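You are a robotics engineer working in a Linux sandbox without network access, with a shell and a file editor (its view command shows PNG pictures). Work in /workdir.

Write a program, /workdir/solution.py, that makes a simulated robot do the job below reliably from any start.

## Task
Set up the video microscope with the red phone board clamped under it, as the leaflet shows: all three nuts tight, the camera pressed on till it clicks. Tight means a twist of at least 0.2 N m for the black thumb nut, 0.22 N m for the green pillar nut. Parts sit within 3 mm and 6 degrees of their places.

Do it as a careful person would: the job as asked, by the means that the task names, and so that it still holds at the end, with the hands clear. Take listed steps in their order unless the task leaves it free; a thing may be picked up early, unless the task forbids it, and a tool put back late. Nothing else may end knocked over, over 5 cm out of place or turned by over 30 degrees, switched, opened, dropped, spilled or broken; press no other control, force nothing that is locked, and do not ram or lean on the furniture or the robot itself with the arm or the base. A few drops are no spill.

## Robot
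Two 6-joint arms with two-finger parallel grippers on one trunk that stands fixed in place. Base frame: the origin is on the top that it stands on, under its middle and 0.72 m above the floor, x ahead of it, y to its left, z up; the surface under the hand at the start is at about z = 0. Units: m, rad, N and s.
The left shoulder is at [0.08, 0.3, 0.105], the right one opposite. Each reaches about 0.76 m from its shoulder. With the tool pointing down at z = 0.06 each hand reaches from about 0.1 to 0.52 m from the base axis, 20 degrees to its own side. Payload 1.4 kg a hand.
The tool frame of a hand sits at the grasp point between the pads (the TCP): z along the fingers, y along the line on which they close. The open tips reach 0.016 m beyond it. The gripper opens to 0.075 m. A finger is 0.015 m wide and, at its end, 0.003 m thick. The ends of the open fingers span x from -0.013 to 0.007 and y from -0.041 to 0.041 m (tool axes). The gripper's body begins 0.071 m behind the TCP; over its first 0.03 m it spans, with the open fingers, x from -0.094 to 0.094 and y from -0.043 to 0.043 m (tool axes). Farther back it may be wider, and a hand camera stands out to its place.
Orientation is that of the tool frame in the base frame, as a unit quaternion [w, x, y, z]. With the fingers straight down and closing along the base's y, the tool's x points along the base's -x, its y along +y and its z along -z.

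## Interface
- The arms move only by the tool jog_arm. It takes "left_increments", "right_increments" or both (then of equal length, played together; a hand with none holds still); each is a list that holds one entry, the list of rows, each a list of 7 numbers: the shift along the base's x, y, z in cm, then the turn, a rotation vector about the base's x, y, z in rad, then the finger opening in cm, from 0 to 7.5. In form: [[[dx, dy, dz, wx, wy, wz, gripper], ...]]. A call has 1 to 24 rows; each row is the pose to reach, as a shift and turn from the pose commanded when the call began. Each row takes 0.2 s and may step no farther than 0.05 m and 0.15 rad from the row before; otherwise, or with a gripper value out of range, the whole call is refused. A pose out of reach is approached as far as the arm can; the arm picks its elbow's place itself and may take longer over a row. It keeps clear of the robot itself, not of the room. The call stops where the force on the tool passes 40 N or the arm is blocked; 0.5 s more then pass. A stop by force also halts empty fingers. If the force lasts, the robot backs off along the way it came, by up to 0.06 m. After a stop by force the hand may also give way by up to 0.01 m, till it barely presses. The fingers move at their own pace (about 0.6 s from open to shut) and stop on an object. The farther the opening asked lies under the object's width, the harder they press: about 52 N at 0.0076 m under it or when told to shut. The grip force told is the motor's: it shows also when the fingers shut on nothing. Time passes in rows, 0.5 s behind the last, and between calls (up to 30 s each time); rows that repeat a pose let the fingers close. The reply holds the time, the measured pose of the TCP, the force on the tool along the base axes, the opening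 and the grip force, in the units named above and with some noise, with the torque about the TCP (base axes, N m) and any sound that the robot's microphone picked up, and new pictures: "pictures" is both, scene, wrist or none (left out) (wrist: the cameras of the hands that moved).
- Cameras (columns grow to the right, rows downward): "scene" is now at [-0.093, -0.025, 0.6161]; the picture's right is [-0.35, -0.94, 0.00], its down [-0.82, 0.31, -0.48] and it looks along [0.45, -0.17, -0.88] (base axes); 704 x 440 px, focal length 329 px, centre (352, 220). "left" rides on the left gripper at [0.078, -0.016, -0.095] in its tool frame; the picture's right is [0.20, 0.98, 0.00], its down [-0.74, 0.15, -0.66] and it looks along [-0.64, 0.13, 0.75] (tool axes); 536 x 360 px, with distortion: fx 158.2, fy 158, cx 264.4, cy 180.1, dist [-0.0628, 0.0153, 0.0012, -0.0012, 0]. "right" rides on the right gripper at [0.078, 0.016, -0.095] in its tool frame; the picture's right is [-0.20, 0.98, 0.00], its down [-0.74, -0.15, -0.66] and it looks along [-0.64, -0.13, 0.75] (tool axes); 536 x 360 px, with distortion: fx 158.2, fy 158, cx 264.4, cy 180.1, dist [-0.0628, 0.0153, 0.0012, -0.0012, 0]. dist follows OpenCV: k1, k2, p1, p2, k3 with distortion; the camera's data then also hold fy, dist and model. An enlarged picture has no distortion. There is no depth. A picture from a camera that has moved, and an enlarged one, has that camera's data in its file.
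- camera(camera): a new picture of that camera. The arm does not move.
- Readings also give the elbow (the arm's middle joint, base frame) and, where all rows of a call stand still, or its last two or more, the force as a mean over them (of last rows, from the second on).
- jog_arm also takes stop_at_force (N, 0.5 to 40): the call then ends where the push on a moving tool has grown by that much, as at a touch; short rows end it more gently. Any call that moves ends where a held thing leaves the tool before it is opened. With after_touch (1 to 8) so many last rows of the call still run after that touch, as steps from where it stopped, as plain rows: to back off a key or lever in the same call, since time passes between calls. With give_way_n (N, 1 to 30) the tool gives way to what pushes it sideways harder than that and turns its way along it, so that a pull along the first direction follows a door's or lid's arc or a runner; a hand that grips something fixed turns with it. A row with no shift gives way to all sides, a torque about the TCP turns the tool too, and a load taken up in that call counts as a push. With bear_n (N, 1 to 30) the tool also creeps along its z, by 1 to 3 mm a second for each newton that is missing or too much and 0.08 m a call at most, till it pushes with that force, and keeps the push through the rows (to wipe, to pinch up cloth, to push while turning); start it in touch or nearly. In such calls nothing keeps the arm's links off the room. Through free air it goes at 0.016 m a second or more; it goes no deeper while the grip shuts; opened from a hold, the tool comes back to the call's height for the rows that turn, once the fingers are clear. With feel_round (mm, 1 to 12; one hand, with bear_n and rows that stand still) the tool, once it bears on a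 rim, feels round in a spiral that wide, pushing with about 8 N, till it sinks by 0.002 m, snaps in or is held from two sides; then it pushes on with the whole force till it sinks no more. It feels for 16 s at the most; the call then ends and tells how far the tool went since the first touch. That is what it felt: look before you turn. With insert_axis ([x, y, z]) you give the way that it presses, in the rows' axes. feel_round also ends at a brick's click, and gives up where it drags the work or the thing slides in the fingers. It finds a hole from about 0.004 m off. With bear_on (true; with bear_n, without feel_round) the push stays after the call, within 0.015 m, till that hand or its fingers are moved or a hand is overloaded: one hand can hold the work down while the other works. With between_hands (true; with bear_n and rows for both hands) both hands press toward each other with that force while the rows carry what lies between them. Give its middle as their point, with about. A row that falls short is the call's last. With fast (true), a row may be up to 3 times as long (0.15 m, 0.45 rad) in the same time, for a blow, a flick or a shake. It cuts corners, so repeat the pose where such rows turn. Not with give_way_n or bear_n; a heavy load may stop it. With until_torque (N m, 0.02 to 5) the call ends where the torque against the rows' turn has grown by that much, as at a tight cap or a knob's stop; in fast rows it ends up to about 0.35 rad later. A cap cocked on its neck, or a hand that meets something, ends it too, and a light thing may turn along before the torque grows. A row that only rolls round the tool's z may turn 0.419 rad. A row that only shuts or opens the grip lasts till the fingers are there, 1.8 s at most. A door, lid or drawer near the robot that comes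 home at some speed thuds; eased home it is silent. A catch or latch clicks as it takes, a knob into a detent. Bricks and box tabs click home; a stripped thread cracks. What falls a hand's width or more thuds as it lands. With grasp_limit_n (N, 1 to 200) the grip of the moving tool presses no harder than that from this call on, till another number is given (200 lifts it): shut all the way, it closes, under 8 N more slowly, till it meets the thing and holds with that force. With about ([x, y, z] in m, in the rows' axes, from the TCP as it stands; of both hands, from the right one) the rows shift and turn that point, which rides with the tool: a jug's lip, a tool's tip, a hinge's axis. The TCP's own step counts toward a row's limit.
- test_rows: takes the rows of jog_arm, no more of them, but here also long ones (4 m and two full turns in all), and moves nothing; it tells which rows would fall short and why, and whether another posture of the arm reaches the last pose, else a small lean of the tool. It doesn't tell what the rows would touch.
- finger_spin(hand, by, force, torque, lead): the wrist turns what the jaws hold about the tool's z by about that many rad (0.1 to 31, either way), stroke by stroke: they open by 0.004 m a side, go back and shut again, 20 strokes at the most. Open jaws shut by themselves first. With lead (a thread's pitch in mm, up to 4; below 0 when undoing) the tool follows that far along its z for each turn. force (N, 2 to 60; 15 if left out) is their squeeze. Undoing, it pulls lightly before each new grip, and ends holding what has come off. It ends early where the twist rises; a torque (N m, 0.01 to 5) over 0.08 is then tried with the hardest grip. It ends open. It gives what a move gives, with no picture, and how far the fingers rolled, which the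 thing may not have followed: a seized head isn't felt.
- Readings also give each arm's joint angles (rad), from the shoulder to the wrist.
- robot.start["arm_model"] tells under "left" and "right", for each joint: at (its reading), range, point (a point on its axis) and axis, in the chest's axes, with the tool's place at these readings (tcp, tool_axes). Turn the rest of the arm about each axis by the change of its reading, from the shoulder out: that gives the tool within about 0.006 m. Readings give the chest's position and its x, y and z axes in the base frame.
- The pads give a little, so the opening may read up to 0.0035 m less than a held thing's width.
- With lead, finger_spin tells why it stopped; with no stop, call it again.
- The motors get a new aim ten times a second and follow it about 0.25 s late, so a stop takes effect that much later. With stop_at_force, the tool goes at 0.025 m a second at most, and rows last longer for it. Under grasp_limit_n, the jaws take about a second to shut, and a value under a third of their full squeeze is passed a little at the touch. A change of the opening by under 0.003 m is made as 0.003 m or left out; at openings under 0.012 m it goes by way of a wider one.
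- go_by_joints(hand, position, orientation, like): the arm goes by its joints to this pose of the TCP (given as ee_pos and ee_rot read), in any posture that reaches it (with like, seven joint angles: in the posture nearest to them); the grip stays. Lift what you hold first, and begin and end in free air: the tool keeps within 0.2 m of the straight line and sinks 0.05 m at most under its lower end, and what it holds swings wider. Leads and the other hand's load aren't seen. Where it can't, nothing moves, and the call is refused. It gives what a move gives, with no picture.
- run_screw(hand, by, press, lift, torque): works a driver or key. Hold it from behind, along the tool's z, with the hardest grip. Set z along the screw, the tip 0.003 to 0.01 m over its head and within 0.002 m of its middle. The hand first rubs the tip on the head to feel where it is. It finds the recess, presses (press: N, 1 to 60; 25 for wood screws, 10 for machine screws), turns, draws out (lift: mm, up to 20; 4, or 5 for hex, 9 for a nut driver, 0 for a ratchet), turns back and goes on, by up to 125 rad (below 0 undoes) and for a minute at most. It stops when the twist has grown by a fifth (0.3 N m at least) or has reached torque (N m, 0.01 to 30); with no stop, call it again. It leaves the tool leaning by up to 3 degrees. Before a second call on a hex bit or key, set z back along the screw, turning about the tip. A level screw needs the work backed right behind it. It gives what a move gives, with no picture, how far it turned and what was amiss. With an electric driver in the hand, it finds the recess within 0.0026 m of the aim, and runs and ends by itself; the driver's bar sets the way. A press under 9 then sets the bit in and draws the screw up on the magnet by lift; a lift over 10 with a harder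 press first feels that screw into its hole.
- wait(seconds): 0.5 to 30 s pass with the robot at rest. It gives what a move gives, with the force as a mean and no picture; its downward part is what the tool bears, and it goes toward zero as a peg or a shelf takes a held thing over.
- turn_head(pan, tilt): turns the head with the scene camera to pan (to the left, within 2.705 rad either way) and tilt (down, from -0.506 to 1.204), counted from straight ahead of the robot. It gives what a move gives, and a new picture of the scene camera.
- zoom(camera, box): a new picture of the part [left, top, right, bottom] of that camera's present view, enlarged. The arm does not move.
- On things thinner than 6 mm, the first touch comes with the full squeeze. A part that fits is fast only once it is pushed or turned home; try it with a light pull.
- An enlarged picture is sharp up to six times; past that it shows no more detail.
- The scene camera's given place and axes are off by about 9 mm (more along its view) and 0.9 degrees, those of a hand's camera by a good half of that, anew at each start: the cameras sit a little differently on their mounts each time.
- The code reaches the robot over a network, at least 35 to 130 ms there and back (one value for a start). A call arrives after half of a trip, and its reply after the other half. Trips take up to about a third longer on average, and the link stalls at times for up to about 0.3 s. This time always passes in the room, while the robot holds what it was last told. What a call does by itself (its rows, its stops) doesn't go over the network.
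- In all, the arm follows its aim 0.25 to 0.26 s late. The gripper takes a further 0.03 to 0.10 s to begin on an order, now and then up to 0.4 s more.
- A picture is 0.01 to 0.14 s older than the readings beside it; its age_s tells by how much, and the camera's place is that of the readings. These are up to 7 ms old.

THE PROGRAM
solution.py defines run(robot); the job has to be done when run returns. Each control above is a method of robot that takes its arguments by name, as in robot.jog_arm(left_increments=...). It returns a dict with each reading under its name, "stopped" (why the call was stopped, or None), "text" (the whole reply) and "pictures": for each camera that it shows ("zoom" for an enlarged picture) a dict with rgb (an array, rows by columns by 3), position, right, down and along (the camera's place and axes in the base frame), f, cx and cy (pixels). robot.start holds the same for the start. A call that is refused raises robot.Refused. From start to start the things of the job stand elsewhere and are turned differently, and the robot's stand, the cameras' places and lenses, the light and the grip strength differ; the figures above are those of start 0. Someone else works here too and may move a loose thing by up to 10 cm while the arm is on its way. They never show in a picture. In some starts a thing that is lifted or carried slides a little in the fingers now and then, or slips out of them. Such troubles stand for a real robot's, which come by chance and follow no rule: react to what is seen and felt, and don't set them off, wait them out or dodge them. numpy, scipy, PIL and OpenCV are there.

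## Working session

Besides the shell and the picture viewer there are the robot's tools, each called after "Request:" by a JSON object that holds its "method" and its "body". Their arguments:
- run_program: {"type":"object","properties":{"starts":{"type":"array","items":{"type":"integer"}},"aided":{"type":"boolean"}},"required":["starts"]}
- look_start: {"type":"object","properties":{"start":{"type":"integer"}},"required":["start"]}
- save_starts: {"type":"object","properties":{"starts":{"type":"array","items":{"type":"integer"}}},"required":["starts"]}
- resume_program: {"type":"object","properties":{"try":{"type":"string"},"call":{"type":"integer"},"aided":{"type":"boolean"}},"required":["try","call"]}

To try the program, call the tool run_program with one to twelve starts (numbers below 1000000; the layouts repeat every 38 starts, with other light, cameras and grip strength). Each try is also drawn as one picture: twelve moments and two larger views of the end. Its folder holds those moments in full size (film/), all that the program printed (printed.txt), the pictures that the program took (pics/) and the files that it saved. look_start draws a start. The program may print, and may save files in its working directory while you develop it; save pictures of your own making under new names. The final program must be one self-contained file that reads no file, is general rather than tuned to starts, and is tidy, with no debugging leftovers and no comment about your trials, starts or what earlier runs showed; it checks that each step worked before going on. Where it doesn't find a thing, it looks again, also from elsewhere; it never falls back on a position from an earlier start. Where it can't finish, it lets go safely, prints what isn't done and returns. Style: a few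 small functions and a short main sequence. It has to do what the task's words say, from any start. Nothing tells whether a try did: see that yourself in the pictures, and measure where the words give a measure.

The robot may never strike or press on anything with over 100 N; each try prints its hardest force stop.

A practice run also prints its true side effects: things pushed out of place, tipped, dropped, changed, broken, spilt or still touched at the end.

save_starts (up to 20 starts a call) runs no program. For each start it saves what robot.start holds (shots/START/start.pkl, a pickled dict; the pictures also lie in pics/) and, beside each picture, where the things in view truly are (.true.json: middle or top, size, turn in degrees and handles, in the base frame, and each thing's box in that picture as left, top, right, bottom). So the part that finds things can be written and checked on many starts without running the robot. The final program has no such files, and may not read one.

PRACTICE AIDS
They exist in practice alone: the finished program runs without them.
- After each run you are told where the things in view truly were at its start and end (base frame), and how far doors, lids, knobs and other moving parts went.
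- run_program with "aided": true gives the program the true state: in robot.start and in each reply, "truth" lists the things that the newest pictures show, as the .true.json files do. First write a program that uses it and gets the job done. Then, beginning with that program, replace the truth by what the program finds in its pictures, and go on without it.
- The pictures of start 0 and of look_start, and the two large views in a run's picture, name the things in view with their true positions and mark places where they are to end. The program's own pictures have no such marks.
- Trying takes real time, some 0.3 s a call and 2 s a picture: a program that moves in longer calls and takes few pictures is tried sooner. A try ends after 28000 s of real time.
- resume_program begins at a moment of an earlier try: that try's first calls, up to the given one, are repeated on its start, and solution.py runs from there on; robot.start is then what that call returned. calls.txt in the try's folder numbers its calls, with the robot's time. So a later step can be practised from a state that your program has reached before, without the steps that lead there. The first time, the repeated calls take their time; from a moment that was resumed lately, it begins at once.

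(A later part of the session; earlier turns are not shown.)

```bash
cd /workdir; cat dev/src/85_skills.py dev/src/90_main.py dev/src/25_search.py
```

```text
# ---------------------------------------------------------------- picking and placing

THREAD = 6.5                                      # how high over its seat a nut meets the thread
NUDGED, FALLEN = spread((12, 12, 0.3), (0.003, 0.003, 0.2)), spread((8, 8, 4), (0.1, 0.1, 0.2))


def in_hand(part, slide, across=0.4):
    """The doubt about a held part that may have slid that far between the fingers, mostly downward."""
    carry, down = lever(part.local[:3, 3]), np.r_[part.parent.T[2, :3] * (slide, 0, slide), 0, 0, 0]
    return carry @ (spread((across * slide, 0.1, across * slide), (0.004, 0.025 * slide, 0.004)) + np.outer(down, down)) @ carry.T


def over(part, goal, height):
    """The tool's pose that holds the part that high over its goal."""
    T = lifted(goal, height)
    return part.parent.eased(T @ inv(part.local), T[:3, 3]) if height > part.seat.snug + 4 else T @ inv(part.local)


def look_at_held(bench, part):
    """Looks how the part hangs in the fingers."""
    bench.look(part.parent.camera, [part], {part: in_hand(part, 8.0, 0.6)})


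def take_hold(plan):
    """Shuts the fingers on the part, which centres it between them."""
    part, arm = plan.part, plan.arm
    arm.grip(0, plan.pinch.squeeze)
    if abs(arm.width + 1.5 - plan.pinch.width) > 3.5 + 10 * abs(plan.skew):
        raise Trouble(f'the fingers did not shut on the {part.name}')
    x, _, z, _, pitch, _ = gap(pose(), inv(part.T @ plan.approach) @ arm.T)
    part.put(arm, arm.T @ inv(plan.grasp @ pose((x, 0, z), ry(pitch))), spread(0, 0))
    part.loosen(in_hand(part, 0.5, 1.2 + 15 * abs(plan.skew)))
    arm.held, arm.held_width, arm.clicked = part, arm.width, False


def fetch(bench, plan):
    """Goes to the part, makes sure of it from close by, and takes hold of it."""
    part, arm = plan.part, plan.arm
    part.local = part.local @ plan.pick_turn
    part.origin = part.T
    bench.travel(arm, ik(arm.hand, backed(part.T @ plan.approach, STANDOFF)), plan.opening)
    for distance in (14, 0):
        part.loosen(spread((1, 1, 0), (0, 0, 0.02)))
        part.found = bool(bench.look(arm.camera, [part], {part: FALLEN if part.dropped else NUDGED, arm: SWAY}))
        if not part.found or norm(gap(part.origin @ plan.grasp, part.T @ plan.grasp)[:3]) > 12:
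            raise Trouble(f'the {part.name} is not where it was')
        arm.settle(backed(part.T @ plan.approach, distance), np.array([1.5, 1.5, 0.8]) + distance)
    part.origin = part.T
    take_hold(plan)


def lift(bench, plan):
    """Raises the held part clear of the table, or of its guide, and looks how it hangs."""
    part, arm = plan.part, plan.arm
    rise = part.seat.entry + 14 - part.miss[2] if part.near_seat else STANDOFF + part.origin[2, 3] - part.T[2, 3]
    while rise > 0 and arm.solve(lifted(arm.aimed, rise)) is None:
        rise -= 2
    arm.line(lifted(arm.aimed, max(rise, 0)), 8.0)
    part.loosen(in_hand(part, 0.6))
    look_at_held(bench, part)
    bench.look(bench.head, [part], {arm: SWAY})


def attend(bench, plan):
    """Takes the idle hand to where its camera sees the held part and its seat from another side than the working one."""
    part, arm, idle = plan.part, plan.arm, plan.arm.other
    spot, work = part.seat.T[:3, 3] + UP * part.seat.entry, [plan.goal @ pose(R=rz(-k * plan.sweep / 3)) @ plan.grasp for k in range(4)]
    beside = [q for q in (arm.q, *(ik(arm.hand, lifted(T, plan.drop)) for T in work[:4 if plan.sweep else 1])) if q is not None]
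    side = unit((arm.camera.T[:3, 3] - spot)[:2])
    points = np.r_[apply(lifted(plan.goal, part.seat.entry + 6), part.shape.sketch), apply(plan.goal, part.shape.sketch)]
    bodies = bench.scene(part) + arm.bodies(arm.q)

    def cost(way):
        return abs(norm(way) - 240) / 200 + 2 * abs(unit(way)[2] - 0.5) + abs(unit(way[:2]) @ side) / 2

    choices = outlooks(bench, idle, spot, cost, beside)
    shown = [in_sight(idle, q, points, bodies).mean() - k / 200 for k, q in enumerate(choices)]
    try:
        if choices:
            bench.swing(idle, choices[np.argmax(shown)])
    except Trouble:
        bench.park(idle)


def watch(bench, plan):
    """Looks at the held part and what it is to go on, from both hands and from the head."""
    part, arm, stand = plan.part, plan.arm, bench.stand
    stand.loosen(spread((0.1, 0.1, 0), (0, 0, 0.001)))
    seen = bench.look(arm.other.camera, [stand], {stand: NUDGED / 4, arm.other: SWAY}) + bench.look(bench.head, [stand], {stand: NUDGED / 4})
    if not (seen or bench.look(arm.camera, [stand])):
        stand.found = False
        raise Trouble('the stand is not where it was')
    spot = part.seat.T[:3, 3] + UP * part.seat.entry
    marks = [t for t in bench.things if t is stand or t.seated and t.shape.distance(apply(inv(t.T), spot[None]))[0] < 45]
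    near = np.r_[part.corners, spot + np.array([(x, y, -min(spot[2] - 10, 45)) for x in (-20, 20) for y in (-20, 20)])]
    part.loosen(in_hand(part, 0.5))
    look_at_held(bench, part)
    for camera in (arm.other.camera, bench.head, arm.camera):
        bench.look(camera, [*marks, part], {arm: SWAY}, near)


def allow_for_slide(bench, plan):
    """Makes sure that the hand has room at the seat with the part as it now hangs."""
    actual = replace(plan, grasp=inv(plan.part.local))
    if norm(gap(plan.grasp, actual.grasp) * (1, 1, 1, 50, 50, 50)) > 6:
        cost, plan.drop = seat_cost(bench, actual, plan.goal)
        if cost == np.inf:
            raise Trouble(f'the {plan.part.name} has slid too far in the fingers')


def carry(bench, plan):
    """Brings the held part close over its seat."""
    part, arm, entry = plan.part, plan.arm, plan.part.seat.entry
    allow_for_slide(bench, plan)
    stops = [ik(arm.hand, over(part, plan.goal, entry + rise)) for rise in (26, 20, 14, 8)]
    stops = [q for q in stops if q is not None and arm.nimble(q)]
    if not stops:
        raise Trouble(f'the {part.name} cannot be held over its place')
    bench.travel(arm, stops[0])
    attend(bench, plan)
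    watch(bench, plan)
    allow_for_slide(bench, plan)
    arm.settle(over(part, plan.goal, entry + 6), 1.5)
    watch(bench, plan)


def wiggle(bench, plan, T, size, depth, hopping=False):
    """Rubs the held part round about the tool pose T, pressing lightly so that it drops into its guide, and lets it sink."""
    arm, axis, path = plan.arm, pose(apply(T, plan.part.local[:3, 3])), []
    way, twist = bench.chance.uniform(0, 2 * PI), (0.015 if size > 2 else 0.04) * (plan.part.symmetry < ROUND)
    for k in range(18):
        reach = size * math.sin(1.26 * k) * (not hopping)
        shift = pose(reach * rz(way + 0.29 * k)[:, 0] - 1.5 * UP, rz(twist * math.sin(0.9 * k)))
        hop = hopping * size / 400 * bench.chance.choice((-1, 1), 6) * bench.chance.uniform(0.6, 1.3, 6)
        path.append(arm.pushing(axis @ shift @ inv(axis) @ T, axis[:3, 3], 0.7) + hop)
    arm.send(arm.along(T, 2.5) + path + arm.along(lifted(T, -depth), 1.6, start=lifted(T, -3)))


def resting_height(plan):
    """How high over its seat the part is when the hand can take it no lower."""
    part, seat = plan.part, plan.part.seat
    tips = apply(inv(part.local), fingers(round(plan.arm.width)).corners)[:, 2].min()
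    return THREAD if seat.twist else 3.0 if seat.click else max(plan.drop, -tips)


def enter(bench, plan):
    """Gets the part into its guide. Where it catches, it is raised and tried again close by."""
    part, arm, level = plan.part, plan.arm, plan.part.seat.snug
    for attempt in range(20):
        goal = pose(0.6 * math.sqrt(attempt) * rz(2.4 * attempt)[:, 0]) @ plan.goal
        arm.glide(over(part, goal, level + 4))
        end = min(resting_height(plan), level)
        wiggle(bench, plan, over(part, goal, level), 4.0, min(7, level - end + 4), (attempt + (part.symmetry == ROUND)) % 2)
        if part.miss[2] < max(level - 3.2, end + 1.5 + attempt / 20):
            return
        arm.line(lifted(arm.T, level + 6 - part.miss[2]), 4.0)
        if part.seat.twist and part.miss[2] < level - 1.5:
            return arm.relax()
        if attempt % 3 == 1:
            watch(bench, plan)
    raise Trouble(f'the {part.name} does not go onto its guide')


def slide(bench, plan):
    """Follows the guide down. Where the part sticks, it is rocked and held more loosely."""
    part, arm, stuck = plan.part, plan.arm, 0
    while (way := part.miss[2] - resting_height(plan)) > 1.8 and stuck < 4:
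        before = part.miss[2]
        arm.line(lifted(arm.T, -min(way + 3, 10)), 2.0)
        if before - part.miss[2] < min(way - 1.8, 4):
            stuck += 1
            if part.seat.let_go and part.symmetry > 1:
                arm.grip(0, 4)
            wiggle(bench, plan, arm.T, 1.0, 4)
    if way > max(part.seat.let_go - plan.drop, 4) or norm(part.miss[:2]) > 6:
        raise Trouble(f'the {part.name} does not go down')
    plan.drop = max(part.miss[2], 0) * bool(part.seat.let_go)


def screw_down(plan):
    """Turns a nut clockwise, stroke by stroke, till three strokes running have ended against its twist."""
    part, arm, goal, tight = plan.part, plan.arm, plan.goal, 0
    shares = np.linspace(0, 1, int(plan.sweep / 0.13) + 2)
    arc = [ik(arm.hand, lifted(goal, 0.5 - 2 * share) @ pose(R=rz(-plan.sweep * share)) @ plan.grasp) for share in shares]
    for _ in range(int(2.5 * THREAD * 2 * PI / plan.sweep)):
        arm.opening = plan.pinch.width + 9
        reached = np.argmin([norm(q - arm.q) for q in arc])
        arm.send([arm.target, *joint_steps(arm.hand, arm.q, arc[reached], 10.0, 0.1)[1:-1], *arc[reached::-1]])
        arm.opening = 0
        try:
            arm.send([arm.target, *arc[1:]], until_torque=part.seat.twist + 0.1)
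            tight = 0
        except Stopped as stop:
            tight = tight + 1 if 'torque' in str(stop) else 0
        part.put(arm, lifted(goal, THREAD / 2), spread(1.0, 0.01))
        if tight == 3:
            part.loose = False
            return
    raise Trouble(f'the {part.name} does not come tight')


def press_on(plan):
    """Pushes the part straight down, harder and harder, till it clicks."""
    part, arm = plan.part, plan.arm
    for force in range(4, 39, 2):
        T = over(part, plan.goal, part.miss[2])
        arm.send(joint_steps(arm.hand, arm.target, arm.pushing(T, part.middle, force), 8.0, 0.05)[1:])
        if arm.clicked:
            return
    raise Trouble(f'the {part.name} does not click')


def let_go(plan, host):
    """Opens the fingers and draws them back."""
    part, arm = plan.part, plan.arm
    arm.relax()
    arm.held = None
    part.attach(host)
    part.loose &= not (part.seat.click and arm.clicked)
    arm.grip(plan.pinch.width + 8)
    arm.line(backed(arm.aimed, STANDOFF), 8.0)


def touchdown(bench, plan):
    """The tool's pose at which the part as it now hangs meets the table at its stopover, level if that can be done."""
    part, goal = plan.part, plan.stopover @ plan.seat_turn
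    level = pick_cost(bench, replace(plan, grasp=inv(part.local), skew=0), goal, [part]) < np.inf
    tool = goal @ (inv(part.local) if level else plan.grasp)
    return lifted(tool, apply(goal, part.shape.corners)[:, 2].min() - apply(tool @ part.local, part.shape.corners)[:, 2].min())


def set_down(bench, plan):
    """Carries the held part to its stopover and leaves it there."""
    part, arm = plan.part, plan.arm
    bench.travel(arm, ik(arm.hand, lifted(touchdown(bench, plan), STANDOFF)))
    look_at_held(bench, part)
    tool = touchdown(bench, plan)
    arm.settle(lifted(tool, 6), 2.5)
    arm.line(lifted(tool, -4), 2.0)
    let_go(plan, None)
    part.put(None, levelled(part.T, plan.stopover @ plan.seat_turn), spread((2, 2, 0.1), (0.001, 0.001, 0.04)))
    part.rest = part.T[2, 3] * part.upright


def vantages(bench, arm, point):
    """Leaves the hand where it is, then takes it out of the way, then to other places from which it sees the point."""
    yield
    bench.park(arm)
    yield
    for q in outlooks(bench, arm, point)[:9:4]:
        bench.travel(arm, q)
        yield


def check(bench, plan):
    """Looks whether the part sits on its seat, from elsewhere too if it does not show at once or seems to be off."""
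    part, seat, arm, doubts = plan.part, plan.part.seat, plan.arm, 0
    slack = {part: spread((2, 2, 1 + max(plan.drop / 2, min(seat.entry, 25) / 3)), 0.05)}
    for _ in vantages(bench, arm, apply(seat.T, part.shape.middle)):
        part.put(seat.host, seat.T, spread((0.7, 0.7, 1.2), 0.02))
        part.found = any([part in bench.look(camera, [seat.host, part], slack) for camera in (arm.camera, arm.other.camera, bench.head)])
        doubts += part.found and not part.home
        if part.home or doubts == 2:
            break
    if not part.found:
        part.lose()
    part.loose |= bool(seat.twist) and not part.home
    part.seated = part.home and not part.loose


def tamp(bench, plan):
    """Rubs a flat part that rides on its guides into them, with the shut fingertips."""
    part, arm = plan.part, plan.arm
    touch = plan.seat_turn @ lifted(plan.grasp, plan.pinch.high + 0.8 - plan.pinch.low)
    for hopping in (False, True):
        miss = norm(gap(part.seat.T, part.T) * (1.2, 1.2, 0.5, 30, 30, 50))
        if not part.found or miss > 9 or part.seated and miss < 1.3:
            return
        bench.travel(arm, ik(arm.hand, backed(part.T @ touch, STANDOFF)), 0.0)
        attend(bench, plan)
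        bench.look(arm.camera, [bench.stand, part])
        arm.settle(lifted(part.T @ touch, 4), 1.5)
        arm.line(lifted(part.T @ touch, -3), 2.0)
        part.attach(arm)
        wiggle(bench, plan, lifted(part.seat.T @ touch, -2), 4.5, 3, hopping)
        arm.line(lifted(arm.T, 6), 2.0)
        arm.line(backed(arm.aimed, STANDOFF), 8.0)
        check(bench, plan)


# ---------------------------------------------------------------- the job

def deliver(bench, plan):
    """Brings the held part to its seat, fastens it and lets go."""
    part = plan.part
    if not (part.loose and part.engaged):
        lift(bench, plan)
        carry(bench, plan)
        enter(bench, plan)
        slide(bench, plan)
    if part.seat.twist:
        screw_down(plan)
    if part.seat.click:
        press_on(plan)
    let_go(plan, part.seat.host)
    check(bench, plan)
    if part.shape in (CRADLE, BOARD):
        tamp(bench, plan)
    if not part.seated:
        raise Trouble(f'the {part.name} does not sit right')


def advance(bench, part):
    """Takes the part to its seat or, if it lies badly for that, it or another to a handier place."""
    for thing in (bench.stand, *bench.parts):
        if not thing.found and (thing.mapped or thing in (bench.stand, part) or part.shape is BRACKET):
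            find_again(bench, thing)
    bench.plan = plan = choose(bench, part)
    fetch(bench, plan)
    if plan.stopover is None:
        deliver(bench, plan)
    else:
        lift(bench, plan)
        set_down(bench, plan)


def withdraw(bench, arm):
    """Raises an empty hand over the loose things, as far as there is room."""
    path, room = [], min(bench.clearance(arm, [arm.q], arm.width)[0], 10) - 1
    for rise in np.arange(10, 125 - arm.T[2, 3], 10):
        q = arm.solve(lifted(arm.aimed, rise))
        if q is None or bench.clearance(arm, [q], arm.width)[0] < room:
            break
        path.append(q)
    arm.send(path)


def recover(bench, plan):
    """Frees the hand after something went wrong."""
    part, arm = plan.part, plan.arm
    if arm.held and part.engaged and plan.stopover is None:
        plan.drop = max(part.miss[2], 0)
        let_go(plan, part.seat.host)
        check(bench, plan)
    elif arm.held:
        lift(bench, plan)
        spots = [part.origin] if part.shape is BOARD else free_spots(bench, part)
        set_down(bench, min((setting_down(bench, [plan], T) for T in spots), key=lambda way: way.cost))
    else:
        if arm.width < plan.pinch.width + 6:
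            arm.grip(plan.opening)
        if part.near_seat and plan.stopover is None:
            check(bench, plan)
        elif not part.found:
            withdraw(bench, arm)


def install(bench, part):
    """Brings one part to its seat, beginning anew whenever something goes wrong."""
    unfinished = None
    for _ in range(14):
        try:
            if unfinished:
                recover(bench, unfinished)
            bench.plan = unfinished = None
            if not part.seated:
                advance(bench, part)
        except Trouble as trouble:
            print(f'{trouble}; trying again')
            unfinished = bench.plan
            if unfinished:
                unfinished.part.failed.append(unfinished)
        if part.seated and not unfinished:
            return
    raise Hopeless(f'the {part.name} could not be put in its place')


def finish(bench):
    """Lays down what is still held and takes both hands clear."""
    for arm in bench.arms:
        try:
            if arm.held:
                recover(bench, bench.plan)
            bench.park(arm)
        except Trouble as trouble:
            print(f'The {arm.hand} hand is not clear: {trouble}')


def run(robot):
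    bench = Bench(robot)
    add_kit(bench)
    try:
        for arm in bench.arms:
            rise(arm)
        survey_table(bench)
        if not bench.stand.found:
            find_again(bench, bench.stand)
        calibrate(bench)
        for part in bench.parts:
            install(bench, part)
    except (Trouble, Hopeless) as trouble:
        print(f'Stopped: {trouble}. Not in place:', ', '.join(part.name for part in bench.parts if not part.seated))
    finish(bench)
# ---------------------------------------------------------------- finding things by colour and outline

def tones(rgb):
    """Colours as two ratios and a brightness, all logarithmic."""
    v = np.log(np.asarray(rgb, np.float32) + 15)
    return np.stack([v[..., 0] - v[..., 1], v[..., 2] - v[..., 1], v.max(-1)], -1)


def likeness(seen, expected):
    """How well tones agree, from 0 to 1; shade and shine change a colour's depth more than its hue."""
    d, depth = seen - expected, np.hypot(expected[..., 0], expected[..., 1])
    width = 0.085 + 0.07 * (expected[..., 2] < 4.35)
    deeper = dots(d[..., :2], unit(expected[..., :2])) ** 2
    hue = (dots(d[..., :2], d[..., :2]) - deeper) / (width + 0.17 * depth) ** 2
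    return np.exp(-0.5 * (hue + deeper / (width + 0.36 * depth) ** 2 + (d[..., 2] / 0.5) ** 2))


def is_mat(seen):
    d = seen - tones(TABLE_COLOUR)
    return (np.hypot(d[..., 0], d[..., 1]) < 0.075) & (d[..., 2] > -0.9) & (d[..., 2] < 0.4)


TABLE_GRID = np.array([(x, y, 0.0) for x in range(-60, 760, 20) for y in range(-900, 700, 20)])


class Survey:
    """A wide view of the table, and which of its pixels show the bare mat, the robot, or a thing already found."""

    def __init__(self, camera, view, robot_bodies):
        self.camera, self.view, self.bodies = camera, view, robot_bodies
        self.robot = np.zeros(view.rgb.shape[:2], bool)
        for shape, T in robot_bodies:
            for solid in shape.solids:
                self.robot |= self.outline(solid, T, 3)
        colours = self.lookup(view.rgb, view.project(TABLE_GRID[view.inside(view.project(TABLE_GRID))]))
        mat = TABLE_COLOUR
        for width in (0.09, 0.06, 0.04):
            alike = colours[np.hypot(*(tones(colours) - tones(mat))[:, :2].T) < width]
            mat = np.median(alike, axis=0) if len(alike) else mat
        self.rgb = cv2.transform(cv2.GaussianBlur(view.rgb, (0, 0), 1.0), np.diag(TABLE_COLOUR / mat))
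        self.mat = np.concatenate([is_mat(tones(rows)) for rows in np.array_split(self.rgb, 12)])
        self.explained, self.covered = self.robot.copy(), np.zeros_like(self.robot)

    def outline(self, solid, T, margin):
        mask, corners = np.zeros(self.robot.shape, np.uint8), apply(T, solid.corners)
        corners = corners[(corners - self.view.T[:3, 3]) @ self.view.T[:3, 2] > 15]
        if len(corners):
            hull = cv2.convexHull(np.clip(self.view.project(corners), -20000, 20000).astype(np.int32))
            cv2.fillConvexPoly(mask, hull, 1)
            cv2.polylines(mask, [hull], True, 1, int(2 * margin * self.view.scale(corners.mean(0))) + 1)
        return mask > 0

    def explain(self, shape, T):
        for solid in shape.solids:
            mask = self.outline(solid, T, 4)
            self.covered |= mask
            self.explained[mask] |= likeness(tones(self.rgb[mask]), tones(0.85 * solid.colour)) > 0.1

    def lookup(self, image, pixels):
        at = np.clip(np.round(pixels).astype(int), 0, self.view.size - 1)
        return image[at[..., 1], at[..., 0]]

    def blots(self):
        """Places on the table and areas of the patches that show neither the mat nor anything known."""
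        odd = cv2.morphologyEx(np.uint8(~(self.mat | self.covered | self.robot)), cv2.MORPH_OPEN, np.ones((5, 5)))
        _, _, stats, centres = cv2.connectedComponentsWithStats(odd)
        places = self.view.on_level(centres[1:], 5.0)
        return places, stats[1:, cv2.CC_STAT_AREA] / np.array([self.view.scale(place) for place in places]) ** 2

    def candidates(self, shape, lie, turns, most):
        """Places where the shape's colours fill the space over its footprint and the mat lies round it, the likeliest first."""
        middle, floor, cells = apply(lie, shape.middle), apply(lie, shape.corners)[:, 2].min(), int(1.3 * shape.radius / 3) + 4
        patch = np.stack(np.meshgrid(*[3.0 * np.arange(-cells, cells + 1)] * 2, [-3000]), -1).reshape(-1, 3)
        depth = cast([(shape, lie)], middle + 3000 * UP, unit(patch))[0].reshape(2 * cells + 1, -1)
        footprint = np.isfinite(depth)
        height = np.median(middle[2] - floor + 3000 - depth[footprint])
        grid = np.stack(np.meshgrid(np.arange(-80, 800, 3.0), np.arange(-950, 750, 3.0), floor), -1)[:, :, 0]
        colours = {tuple(solid.colour) for solid in shape.solids if solid.radius > 0.3 * shape.radius} - {BRIGHT}
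        like, mat, sighted = np.ones(grid.shape[:2], np.float32), np.zeros(grid.shape[:2], np.float32), False
        for share in (0.2, 0.5, 0.85) if height > 12 else (0.7,):
            pixels = self.view.project(grid + UP * share * height)
            seen, bare = tones(self.lookup(self.rgb, pixels)), self.lookup(self.mat, pixels)
            known = ~self.lookup(self.explained, pixels) & self.view.inside(pixels)
            alike = np.max([likeness(seen, tones(0.85 * np.array(colour))) for colour in colours], 0)
            like = np.where(known, np.minimum(like, ndimage.grey_closing(2 * alike * ~bare, 3)), like)
            mat, sighted = np.maximum(mat, np.where(known, bare, 0.4)), sighted | known
        away = 3 * ndimage.distance_transform_edt(~footprint) - 0.2 * height
        strength = np.zeros(like.shape)
        for turn in turns:
            inner, rim = (ndimage.rotate(mask / mask.sum(), -math.degrees(turn), reshape=False, order=1) for mask in (footprint, (away > 2) & (away < 11)))
            filled, unseen = cv2.filter2D(like * sighted, -1, inner), cv2.filter2D(np.float32(~sighted), -1, inner)
            filled += np.minimum(0.4 * unseen, filled) - 0.7 * cv2.filter2D(like * sighted, -1, rim)
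            strength = np.maximum(strength, filled * np.minimum(1.6 * cv2.filter2D(mat, -1, rim), 1))
        peaks = (strength == ndimage.maximum_filter(strength, int(shape.radius / 3) + 3)) & (strength > max(0.05, 0.3 * strength.max()))
        return grid[peaks][np.argsort(-strength[peaks])[:most]]

    def agreement(self, shape, T, shifts):
        """How much the picture looks like the shape at T, for each of these level shifts."""
        view, middle = self.view, apply(T, shape.middle)
        corners, rim = view.project(apply(T, shape.corners)), 5 * view.scale(middle)
        lo, hi = corners.min(0) - rim, corners.max(0) + rim
        step = math.sqrt(np.prod(hi - lo) / 400)
        pixels = np.stack(np.meshgrid(np.arange(lo[0], hi[0], step), np.arange(lo[1], hi[1], step)), -1)
        _, colour, owner = cast([(shape, T)], view.T[:3, 3], view.rays(pixels.reshape(-1, 2)))
        inside = (owner == 0).reshape(pixels.shape[:2])
        distance, nearest = ndimage.distance_transform_edt(~inside, return_indices=True)
        used = distance <= max(rim / step, 1)
        expected, inside = tones(colour).reshape(*inside.shape, 3)[nearest[0], nearest[1]][used], inside[used]
        at = pixels[used] + (view.project(middle + shifts) - view.project(middle))[:, None]
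        like = likeness(tones(self.lookup(self.rgb, at)), expected) * ~self.lookup(self.mat, at)
        like = np.where(self.lookup(self.explained, at) | ~view.inside(at, 0), 0.25, like)
        return like[:, inside].mean(1) - 0.7 * like[:, ~inside].mean(1)

    def find(self, thing, lie, others):
        """The best fit of a thing that lies so, turned any way, with its merit. What has fallen may lie aslant or on top of something."""
        shape, symmetry, aslant = thing.shape, thing.symmetry if lie[2, 2] > 0.7 else 1, 0.012 + 0.09 * thing.dropped
        reach = np.linspace(-1, 1, 9) * max(0.22 * shape.radius, 6)
        shifts = np.array([(x, y, 0) for x in reach for y in reach])
        turns = np.arange(0, 2 * PI / symmetry - 0.01, min(11 / shape.radius, 0.26))
        guesses = []
        for place in self.candidates(shape, lie, turns, 6):
            for turn in turns:
                T = pose(R=rz(turn)) @ lie
                T[:2, 3] += (place - apply(T, shape.middle))[:2]
                agreement = self.agreement(shape, T, shifts)
                guesses.append((agreement.max(), pose(shifts[agreement.argmax()]) @ T))
        best, tried = (0.0, None), []
        for _, T in sorted(guesses, key=lambda guess: -guess[0]):
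            if len(tried) < 6 and all(norm(gap(T, U) * (1, 1, 1, 0, 0, 30)) > 14 for U in tried):
                tried.append(T)
                T = pose(shifts[self.agreement(shape, T, shifts).argmax()]) @ T
                doubt = max(2.5, 0.04 * shape.radius)
                cov = spread((doubt, doubt, 2 + 6 * thing.dropped), (aslant, aslant, 0.07 if len(turns) > 1 else 0.001))
                fit = locate(self.view, shape, T, cov, others)
                merit = fit.score * self.agreement(shape, fit.T, np.zeros((1, 3)))[0] * (fit.count > 12)
                best = max(best, (merit, fit), key=lambda found: found[0])
        return best
```

```bash
cd /workdir; cat dev/exp/dbg.py dev/exp/main1.py dev/go.py dev/ck.py dev/sum.py
```

```text
# ---- development instrumentation
import re, pickle, time, base64, zlib, traceback, sys
np.set_printoptions(precision=2,suppress=True,linewidth=200)
class D: fits=[]; calls=0; log=open('dbg.txt','w'); n=0; pics=True; truth={}; t=0; bench=None; last=None
def L(*a): D.log.write(f'[{D.calls} {D.t:.0f}s] '+' '.join(map(str,a))+'\n'); D.log.flush()
class Spy:
    def __init__(s,r): s.__dict__['r']=r
    def __getattr__(s,k):
        f=getattr(s.r,k)
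        if not callable(f) or k=='Refused': return f
        def g(**kw):
            o=f(**kw); D.calls+=1; D.t=o.get('time',D.t)
            if k!='zoom': D.last=o
            if D.t>globals().get('LIMIT',3000): raise RuntimeError('time limit')
            for t in o.get('truth',[]):
                c=1000*np.array(t['centre']); old=D.truth.setdefault(t['name'],[])
                if old and min(norm(c-u) for u in old)>12 and not any(a.held and key_of(a.held)==TRUTH.get(t['name'],[0])[0] for a in (D.bench.arms if D.bench else [])): L('MOVED',t['name'],c.round(),t['foot_top_z'])
                if not old or min(norm(c-u) for u in old)>12: old.append(c)
            if k!='zoom':
                odd=[l for l in o['text'].split('\n') if l.strip() and not re.match(r'(left|right)_(ee_pos|ee_rot|ft_force|torque|width|grasp_force|joint angles|elbow|mean force)|chest|head|time|stops so far|truth|taken|(left|right) joints allow',l)]
                if odd: L('TEXT',k,odd)
            return o
        return g
def overlay(view,items,others=()):
    im=np.clip(view.rgb,0,255).astype('u1')[:,:,::-1].copy()
    for k,(shape,T) in enumerate(items):
        e=Edges(view,shape,T,[it for j,it in enumerate(items) if j!=k]+list(others))
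        if len(e.local)==0: continue
        px,off,w=e.peaks(T,5); good=(w*np.exp(-0.5*(off/1.3)**2)).max(1)>0.3
        for u,g in zip(px,good): cv2.circle(im,(int(round(u[0])),int(round(u[1]))),1,(0,255,0) if g else (0,0,255),-1)
    return im
def fmt(g): return '('+' '.join(f'{v:.1f}' for v in g[:3])+' | '+' '.join(f'{math.degrees(v):.1f}' for v in g[3:])+')'
_locate=locate
def locate(view,shape,T,cov,others):
    f=_locate(view,shape,T,cov,others); D.fits.append((f,T,cov,others)); del D.fits[:-2]; return f
_see=Bench.see
_learn=Bench.learn
def learn(self,camera,thing,fit): D.used=fit; return _learn(self,camera,thing,fit)
Bench.learn=learn
def see(self,view,camera,thing,*a,**k):
    D.fits=[]; D.used=None
    ok=_see(self,view,camera,thing,*a,**k); far=len(D.fits)>1 and D.used is D.fits[1][0]; f,T,cov,others=D.fits[far]; D.n+=1
    if far: L(f'FAR #{D.n}',camera.name[0],thing.name,f'{D.fits[0][0].score:.2f}/{D.fits[0][0].count} -> {f.score:.2f}/{f.count}',fmt(gap(T,f.T)))
    L(f'see#{D.n} {camera.name[0]} {thing.name}: {"ok" if ok else "NO"} sc {f.score:.2f} n {f.count} moved',fmt(gap(T,f.T)),'sd',fmt(np.sqrt(np.diag(cov))),f'px/mm {view.scale(thing.middle):.1f}')
    if ok and camera.name and thing.name!='fingers' and view.rgb.shape[1]<1000:
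        nm=lambda sh: next((k for k,v in SHAPES.items() if v is sh),None) or ('fingers',sh.solids[0].corners[:,1].min()*2-6,1.5)
        with open('obs.pkl','ab') as fo: pickle.dump(dict(n=D.n,name=thing.name,shape=nm(thing.shape),cam=camera.name,jpg=cv2.imencode('.jpg',np.clip(view.rgb,0,255).astype('u1'),[1,95])[1],f=view.f,centre=view.centre,C=view.T,T=f.T,cov=cov,others=[(nm(sh),U) for sh,U in others]),fo)
    if D.pics:
        im=overlay(view,[(thing.shape,f.T)],others); cv2.putText(im,f'{D.n} {thing.name} {f.score:.2f}',(4,16),0,0.55,(255,0,255),2); cv2.imwrite(f's{D.n:04d}.jpg',im,[1,85])
    return ok
Bench.see=see
_find=Survey.find
def find(self,*a,**k):
    m,f=_find(self,*a,**k); L(f'  find merit {m:.2f}',f.T[:3,3].round() if f else None); return m,f
Survey.find=find
TRUTH={'teal board cradle':('cradle',90,(0,0)),'red phone board':('board',90,(0,0)),'gold board clamp':('clamp',-90,(0,-0.5)),'black thumb nut':('thumb',0,(0,0)),'green pillar nut':('green',0,(0,0)),
'thick silver washer':('washer',0,(0,0)),'long black spacer':('long',0,(0,0)),'short orange spacer':('orange',0,(0,0)),'white ring lamp':('lamp',90,(-48.5,0)),'grey focus arm':('focus',90,(-47,0)),
'black monitor bracket':('bracket',90,(0,-64)),'black zoom lens':('lens',0,(0,0)),'blue microscope camera':('camera',0,(0,0)),'small white monitor':('monitor',90,(0,0))}
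def truth_pose(t):
    n,dy,m=TRUTH[t['name']]; R=rz(math.radians(t['yaw']+dy)); p=1000*np.array(t['centre'],float); p[2]=1000*t['foot_top_z'][0]
    return n,pose(p-R@[m[0],m[1],0],R)
def key_of(p): return next((k for k in ('holder','cradle','board','clamp','thumb','green','washer','long','orange','lamp','focus','bracket','lens','camera','monitor') if k in p.name),'')
def compare(bench,things):
    tr=[truth_pose(t) for t in bench.robot.camera(camera='scene').get('truth',[]) if t['name'] in TRUTH]
    for p in things:
        c=[T for n,T in tr if n==key_of(p)]
        if c:
            T=min(c,key=lambda T:norm(T[:3,3]-p.T[:3,3])); e=gap(T,p.T); s=2*PI/p.symmetry; e[5]=(yaw_of(p.T)-yaw_of(T)+s/2)%s-s/2; e[3:5]=0
            L('TRUTH',p.name,'at',T[:3,3].round(),'err',fmt(e))
SHAPES={k:v for k,v in globals().items() if isinstance(v,Shape)}
def save(name,state):
    import io
    class P(pickle.Pickler):
        def persistent_id(s,o):
            if isinstance(o,Spy): return 'robot'
            if isinstance(o,Shape): return next((k for k,v in SHAPES.items() if v is o),'STAND')
            if isinstance(o,dict) and hasattr(o.get('rgb'),'shape'): return ('lens',{k:(v if k!='rgb' else v.shape) for k,v in o.items()})
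            if isinstance(o,Survey): return ('none',)
            if isinstance(o,Clutter): return ('clutter',o.height.astype('u1'))
            if type(o).__module__==Bench.__module__ and False: return None
            if isinstance(o,type) and o.__module__==Bench.__module__: return ('class',o.__name__)
    f=io.BytesIO(); P(f,2).dump(state); open(f'ck_{name}_{D.calls}.z','wb').write(zlib.compress(f.getvalue())); L('CHECKPOINT',name,D.calls)
def restore(robot,blob):
    import io
    cache={}
    class U(pickle.Unpickler):
        def persistent_load(s,i):
            if i=='robot': return robot
            if isinstance(i,str): return SHAPES[i]
            if i[0]=='none': return None
            if i[0]=='class': return globals()[i[1]]
            if i[0]=='lens': return dict(i[1],rgb=np.zeros(i[1]['rgb'],'u1'))
            c=Clutter.__new__(Clutter); c.set_heights(i[1].astype(int)); return c
    bench,stand,parts=U(io.BytesIO(zlib.decompress(base64.b64decode(blob)))).load()
    class B:
        belief=Belief(); things=[]
        def add(s,t): s.things.append(t); return t
    b=B(); b.stand=b.add(Thing(b.belief,'stand',STAND)); bench.stand=stand
    for t in bench.things: t.__dict__.setdefault('seated',False); t.__dict__.setdefault('dropped',False)
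    bench.arms[1].other,bench.arms[0].other=bench.arms
    add_kit(b); bench.plan=None
    for a in bench.arms: a.foot=pose((60,300*SIDE[a.hand],0))
    for p,n in zip(parts,b.things[1:]):
        host=p.seat.host; p.pinches=n.pinches; p.failed=[]; p.seat=replace(n.seat,host=host)
        for k,v in n.__dict__.items(): p.__dict__.setdefault(k,v)
    bench.surveys=[]; keep=bench.clutter; Clutter.__init__=lambda s,_: s.set_heights(keep.height)
    return bench,stand,parts
def errs(bench):
    for a in bench.arms: L(a.hand,'joint err mrad',(a.errors[:6]*1000).round(),'sd',(1000*np.sqrt(np.diag(bench.belief.P)[a.slot][:6])).round(),'cam',a.camera.local[:3,3])
    L('head',fmt(gap(np.eye(4),bench.head.local)))

_read=Arm.read
def read(s,r):
    _read(s,r); s.force=np.array(r.get(s.hand+'_mean force',r[s.hand+'_ft_force'])); s.torque=np.array(r[s.hand+'_torque']); s.squeeze=r[s.hand+'_grasp_force']
Arm.read=read
_settle=Arm.settle
def settle(self,T,*a,**k):
    n=D.calls; _settle(self,T,*a,**k); L('  settle',self.hand[0],D.calls-n,'calls, miss',fmt(gap(T,self.T)),'F',self.force,'sag',(1000*self.sag).round() if self.sag.any() else '')
Arm.settle=settle
_grip=Arm.grip
def grip(self,*a,**k):
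    _grip(self,*a,**k); L('  grip',a,f'width {self.width:.1f} squeeze {self.squeeze}')
Arm.grip=grip
def plan_str(part,pl): return f"{pl.arm.hand} pinch {part.pinches.index(pl.pinch)} tilt {math.degrees(math.asin(-pl.grasp[2,0])):.0f}{'s%.0f'%math.degrees(pl.skew) if pl.skew else ''} drop {pl.drop:.0f} sweep {math.degrees(pl.sweep):.0f} cost {pl.cost:.1f}"
def snap(bench,name,pts,cam=None):
    v=(cam or bench.head).zoom(pts,15); cv2.imwrite(name+'.jpg',np.clip(v.rgb,0,255).astype('u1')[:,:,::-1])
_Survey=Survey.__init__; VIEWS=[]
def _init(s,camera,view,bodies):
    _Survey(s,camera,view,bodies); b=D.bench
    if b is None or not hasattr(b.robot,'camera'): return
    VIEWS.append(dict(cam=camera.name,rgb=cv2.imencode('.jpg',np.clip(view.rgb,0,255).astype('u1')[:,:,::-1],[1,97])[1],f=view.f,centre=view.centre,T=view.told,q=[a.q for a in b.arms],truth=b.robot.camera(camera=camera.name).get('truth',[])))
    pickle.dump(VIEWS,open('views.pkl','wb'))
Survey.__init__=_init
L('WALL',time.strftime('%H:%M:%S'))
def off(plan):
    part=plan.part; return fmt(min((gap(g,part.T) for g in (plan.goal,part.seat.T)),key=lambda e:norm(e[3:])))
def _trace(name,method):
    f=globals()[name]
    def g(*a,**k):
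        plan=next(x for x in a if isinstance(x,Plan)); arm=plan.arm; _s=getattr(arm,method); n=D.calls
        def send(*b,**kk):
            try: _s(*b,**kk)
            finally:
                if name!='screw_down' or arm.opening==0: L(f'    {name}: off',off(plan),'aim',gap(arm.T,arm.aimed)[:3].round(1),'F',arm.force,'T',arm.torque if name!='slide' else '',f'w {arm.width:.1f}')
        setattr(arm,method,send)
        try: r=f(*a,**k); L('  ',name.upper(),D.calls-n,f'drop {plan.drop:.0f}'); return r
        finally: delattr(arm,method)
    globals()[name]=g
_trace('slide','line'); _trace('screw_down','send'); _trace('press_on','send')
_wiggle=wiggle
def wiggle(bench,plan,T,size,depth,hopping=False):
    _wiggle(bench,plan,T,size,depth,hopping); L('WIGGLE' if size==4 else 'TAMP' if size>4 else 'ROCK',key_of(plan.part),'hop' if hopping else 'ros',off(plan),f'level {plan.part.seat.snug:.1f} rest {resting_height(plan):.1f} F',plan.arm.force)
_choose=choose
def choose(bench,part):
    t=time.process_time(); plan=_choose(bench,part); part=plan.part; L('=====',part.name,plan_str(part,plan),'' if plan.stopover is None else f'STOPOVER {plan.stopover[:2,3]}','from',part.T[:3,3].round(),f'cpu {time.process_time()-t:.0f}'); return plan
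_lift=lift
def lift(bench,plan): _lift(bench,plan); L('in hand',fmt(gap(inv(plan.grasp),plan.part.local)))
_find_again=find_again
def find_again(bench,thing):
    L('SEARCH',thing.name); n=len(VIEWS); _find_again(bench,thing); L('FOUND',thing.name,thing.T[:3,3].round(),f'up {thing.T[2,2]:.2f}','views',len(VIEWS)-n)
def truth_of(bench,part,cam):
    return [t for t in (bench.robot.camera(camera=cam).get('truth',[]) if TRUE else []) if TRUTH.get(t['name'],[0])[0]==key_of(part) and norm(1000*np.array(t['centre'])[:2]-part.middle[:2])<25]
_check=check
def check(bench,plan):
    part=plan.part; _check(bench,plan); L('RESULT',part.name,part.seated,off(plan),*[f"TRUE {(1000*np.array(t['foot_top_z'])).round()}" for t in truth_of(bench,part,plan.arm.hand)])
def print(*a):
    L('TROUBLE',*a,'in',[f.name for f in traceback.extract_tb(sys.exc_info()[2]) if f.name not in ('g','install','advance')]); D.troubles+=1
    if D.troubles>TROUBLES: raise RuntimeError('too many troubles')
DROP=[]; _send=Arm.send
def send(s,path,**k):
    p=s.held
    if p and key_of(p) in DROP and sys._getframe(1).f_code.co_name=='swing':
        DROP.remove(key_of(p)); n=min(int(np.random.default_rng().uniform(3,16)),len(path))
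        _send(s,path[:n]); L('TROUBLE forced drop',p.T[:3,3].round()); s.opening=s.width+7; _send(s,[path[n-1]]*2); s.opening=0; return _send(s,[path[n-1]]*5)
    return _send(s,path,**k)
Arm.send=send
_attend=attend
def attend(bench,plan):
    _attend(bench,plan); w=plan.arm.other.camera.T[:3,3]-plan.part.seat.T[:3,3]-UP*plan.part.seat.entry; L('attend',f'{norm(w):.0f} mm {math.degrees(math.asin(unit(w)[2])):.0f} deg')
D.troubles=0; TRUE=True; TROUBLES=12; TODO=range(16)
def run(robot):
    robot=Spy(robot)
    try:
        if BLOB: bench,stand,parts=restore(robot,BLOB); D.calls=CALL; D.bench=bench
        else:
            D.bench=bench=Bench(robot); add_kit(bench); parts=bench.parts; stand=bench.stand
            for a in bench.arms: rise(a)
            survey_table(bench); L('MISSING',[t.name for t in bench.things if not t.found])
            if not stand.found: find_again(bench,stand)
            calibrate(bench); L('STAND',stand.T[:2,3].round(),round(math.degrees(yaw_of(stand.T))))
        for k,part in enumerate(parts):
            if part.seated or k not in TODO: continue
            save(str(k),(bench,stand,parts))
            try: install(bench,part)
            except Hopeless as t:
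                L('TROUBLE',t)
                if k in (0,6,7,8,9,10) or any(a.held for a in bench.arms): raise
                L('SKIP',part.name)
        save('end',(bench,stand,parts)); finish(bench)
        L('DONE',f'cpu {time.process_time():.0f}',time.strftime('%H:%M:%S'))
    except Exception: L('FAILED',traceback.format_exc()); sys.stdout.write(traceback.format_exc()[-150:])
"""go.py MAIN 'python settings' [checkpoint file]"""
import sys,base64,subprocess,re
t='BLOB=None\n'
if len(sys.argv)>3: t=f"BLOB={base64.b64encode(open(sys.argv[3],'rb').read())!r}\nCALL={re.findall(r'_(\d+)\.z',sys.argv[3])[0]}\n"
open('/tmp/cfg.py','w').write(t+sys.argv[2]+'\n')
open('/tmp/main.py','w').write(open(f'/workdir/dev/exp/{sys.argv[1]}.py').read().replace('exec(MAIN1)',open('/workdir/dev/exp/main1.py').read()))
subprocess.run(['python3','/workdir/dev/build.py','/workdir/dev/exp/dbg.py','/tmp/main.py','/tmp/cfg.py'])
exec(open('/workdir/dev/lib.py').read())
os.chdir('/tmp'); exec(open('/workdir/dev/exp/dbg.py').read()); os.chdir('/workdir')
class Rob: pass
def load_ck(f): return restore(Rob(),base64.b64encode(open(f,'rb').read()))
def load_obs(run):
    out=[]
    with open(run+'/obs.pkl','rb') as f:
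        while True:
            try: o=pickle.load(f)
            except EOFError: break
            C=o['C']; o['view']=View(dict(rgb=cv2.imdecode(o['jpg'],1),f=o['f'],cx=o['centre'][0]+.5,cy=o['centre'][1]+.5,position=C[:3,3]/1000,right=C[:3,0],down=C[:3,1],along=C[:3,2]))
            o['others']=[(SHAPES[n] if isinstance(n,str) else fingers(round(n[1]),n[2]),U) for n,U in o['others'] if isinstance(n,str) or 0<=n[1]<80]; out.append(o)
    return out
def big(view,items,others=(),up=2,gamma=1):
    im=cv2.resize(np.clip(255*(np.clip(view.rgb,0,255)/255)**gamma,0,255).astype('u1')[:,:,::-1],None,fx=up,fy=up,interpolation=cv2.INTER_CUBIC)
    for shape,T in items:
        e=Edges(view,shape,T,others)
        if not len(e.local): continue
        px,off,w=e.peaks(T,5); good=(w*np.exp(-0.5*(off/1.3)**2)).max(1)>0.3
        for u,g in zip((px+.5)*up-.5,good): cv2.circle(im,(int(round(u[0])),int(round(u[1]))),1,(0,255,0) if g else (0,0,255),-1)
    return im
"""sum.py [RUNNUMBER] [starts...] : compact summary of a batch"""
import sys,glob,re,os
n=sys.argv[1] if len(sys.argv)>1 else sorted(glob.glob('/workdir/runs/*_start*'))[-1].split('/')[-1][:3]
for d in sorted(glob.glob(f'/workdir/runs/{int(n):03d}_start*'),key=lambda d:int(d.split('start')[-1])):
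    if sys.argv[2:] and d.split('start')[-1] not in sys.argv[2:]: continue
    if not os.path.exists(d+'/dbg.txt'): print(d,'no log'); continue
    out=[]; taps=0; t0=0
    short=lambda s:next((k for k in ('cradle','board','clamp','thumb','green','washer','long','orange','lamp','focus','bracket','lens','camera','monitor') if k in s),s)[:5]
    for l in open(d+'/dbg.txt'):
        m=re.match(r'\[(\d+) (\d+)s\] +(.*)',l)
        if not m:
            if out and out[-1].startswith('FAILED'): out[-1]='FAILED '+l.strip()[:150] if l.strip() else out[-1]
            continue
        c,t,s=int(m[1]),int(m[2]),m[3]
        if s.startswith('====='):
            g=re.match(r'===== (.*) (left|right) pinch (\d+) tilt (\S+) drop (\d+) sweep (\d+) cost ([\d.]+) (\S*)',s)
            out.append(f"\n  {short(g[1])}@{c} {g[2][0]}{g[3]}t{g[4]}"+(f'd{g[5]}' if g[5]!='0' else '')+(' '+g[8][:4] if g[8] not in('','from') else '')); taps=0; t0=t
        elif s.startswith('WIGGLE'): taps+=1
        elif s.startswith(('TAMP','ROCK')): out.append(s[:4].lower())
        elif s.startswith('SLIDE') and float(s.split()[-1])>8: out.append('fell'+s.split()[-1])
        elif s.startswith('RESULT'):
            g=re.match(r'RESULT .* (True|False) \((\S+) (\S+) (\S+) \| (\S+) (\S+) (\S+)\)(.*)',s); ok=g[1]=='True'
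            big=max(abs(float(g[k])) for k in (2,3,4))>1.2
            out.append(('ok' if ok else 'BAD')+(f' taps{taps}' if taps>1 else '')+(f' ({g[2]} {g[3]} {g[4]})' if big or not ok else '')+(g[8] if not ok else ''))
        elif s.startswith('TROUBLE'): out.append(f'!{c} '+s[8:].replace('; trying again','').replace("'",'')[:130])
        elif s.startswith('FAR'): out.append('far'+s.split()[1]+s.split()[2]+s[s.index('('):s.index('|')]+')')
        elif s.startswith('MOVED') and t0 and ('board' not in s or 'phone' in s): out.append('moved:'+short(s))
        elif s.startswith('TEXT') and 'heard' in s and 'snap' not in s: out.append(f'heard{c}:'+re.search(r'heard:? *([^\']*)',s)[1][:20])
        elif s.startswith(('MISSING','STAND','SEARCH','FOUND','DONE','SKIP')) and s!='MISSING []': out.append(s[:70]+(f' {t}s' if s[0]=='D' else ''))
        elif s.startswith('FAILED'): out.append('FAILED')
    strip=lambda o:re.sub(r'^!\d+','',o)
    out=[o for k,o in enumerate(out) if o.startswith(('\n','ok','BAD')) or strip(o) not in map(strip,out[max(k-(12 if o.startswith('moved') else 2),0):k])]
    text=' '.join(out)
    text=re.sub(r'\n  (\w+)@\d+ (\S+) ok(?= *(\n|$))',r' |\1 \2',text)
    print(d.split('/')[-1],text)
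```

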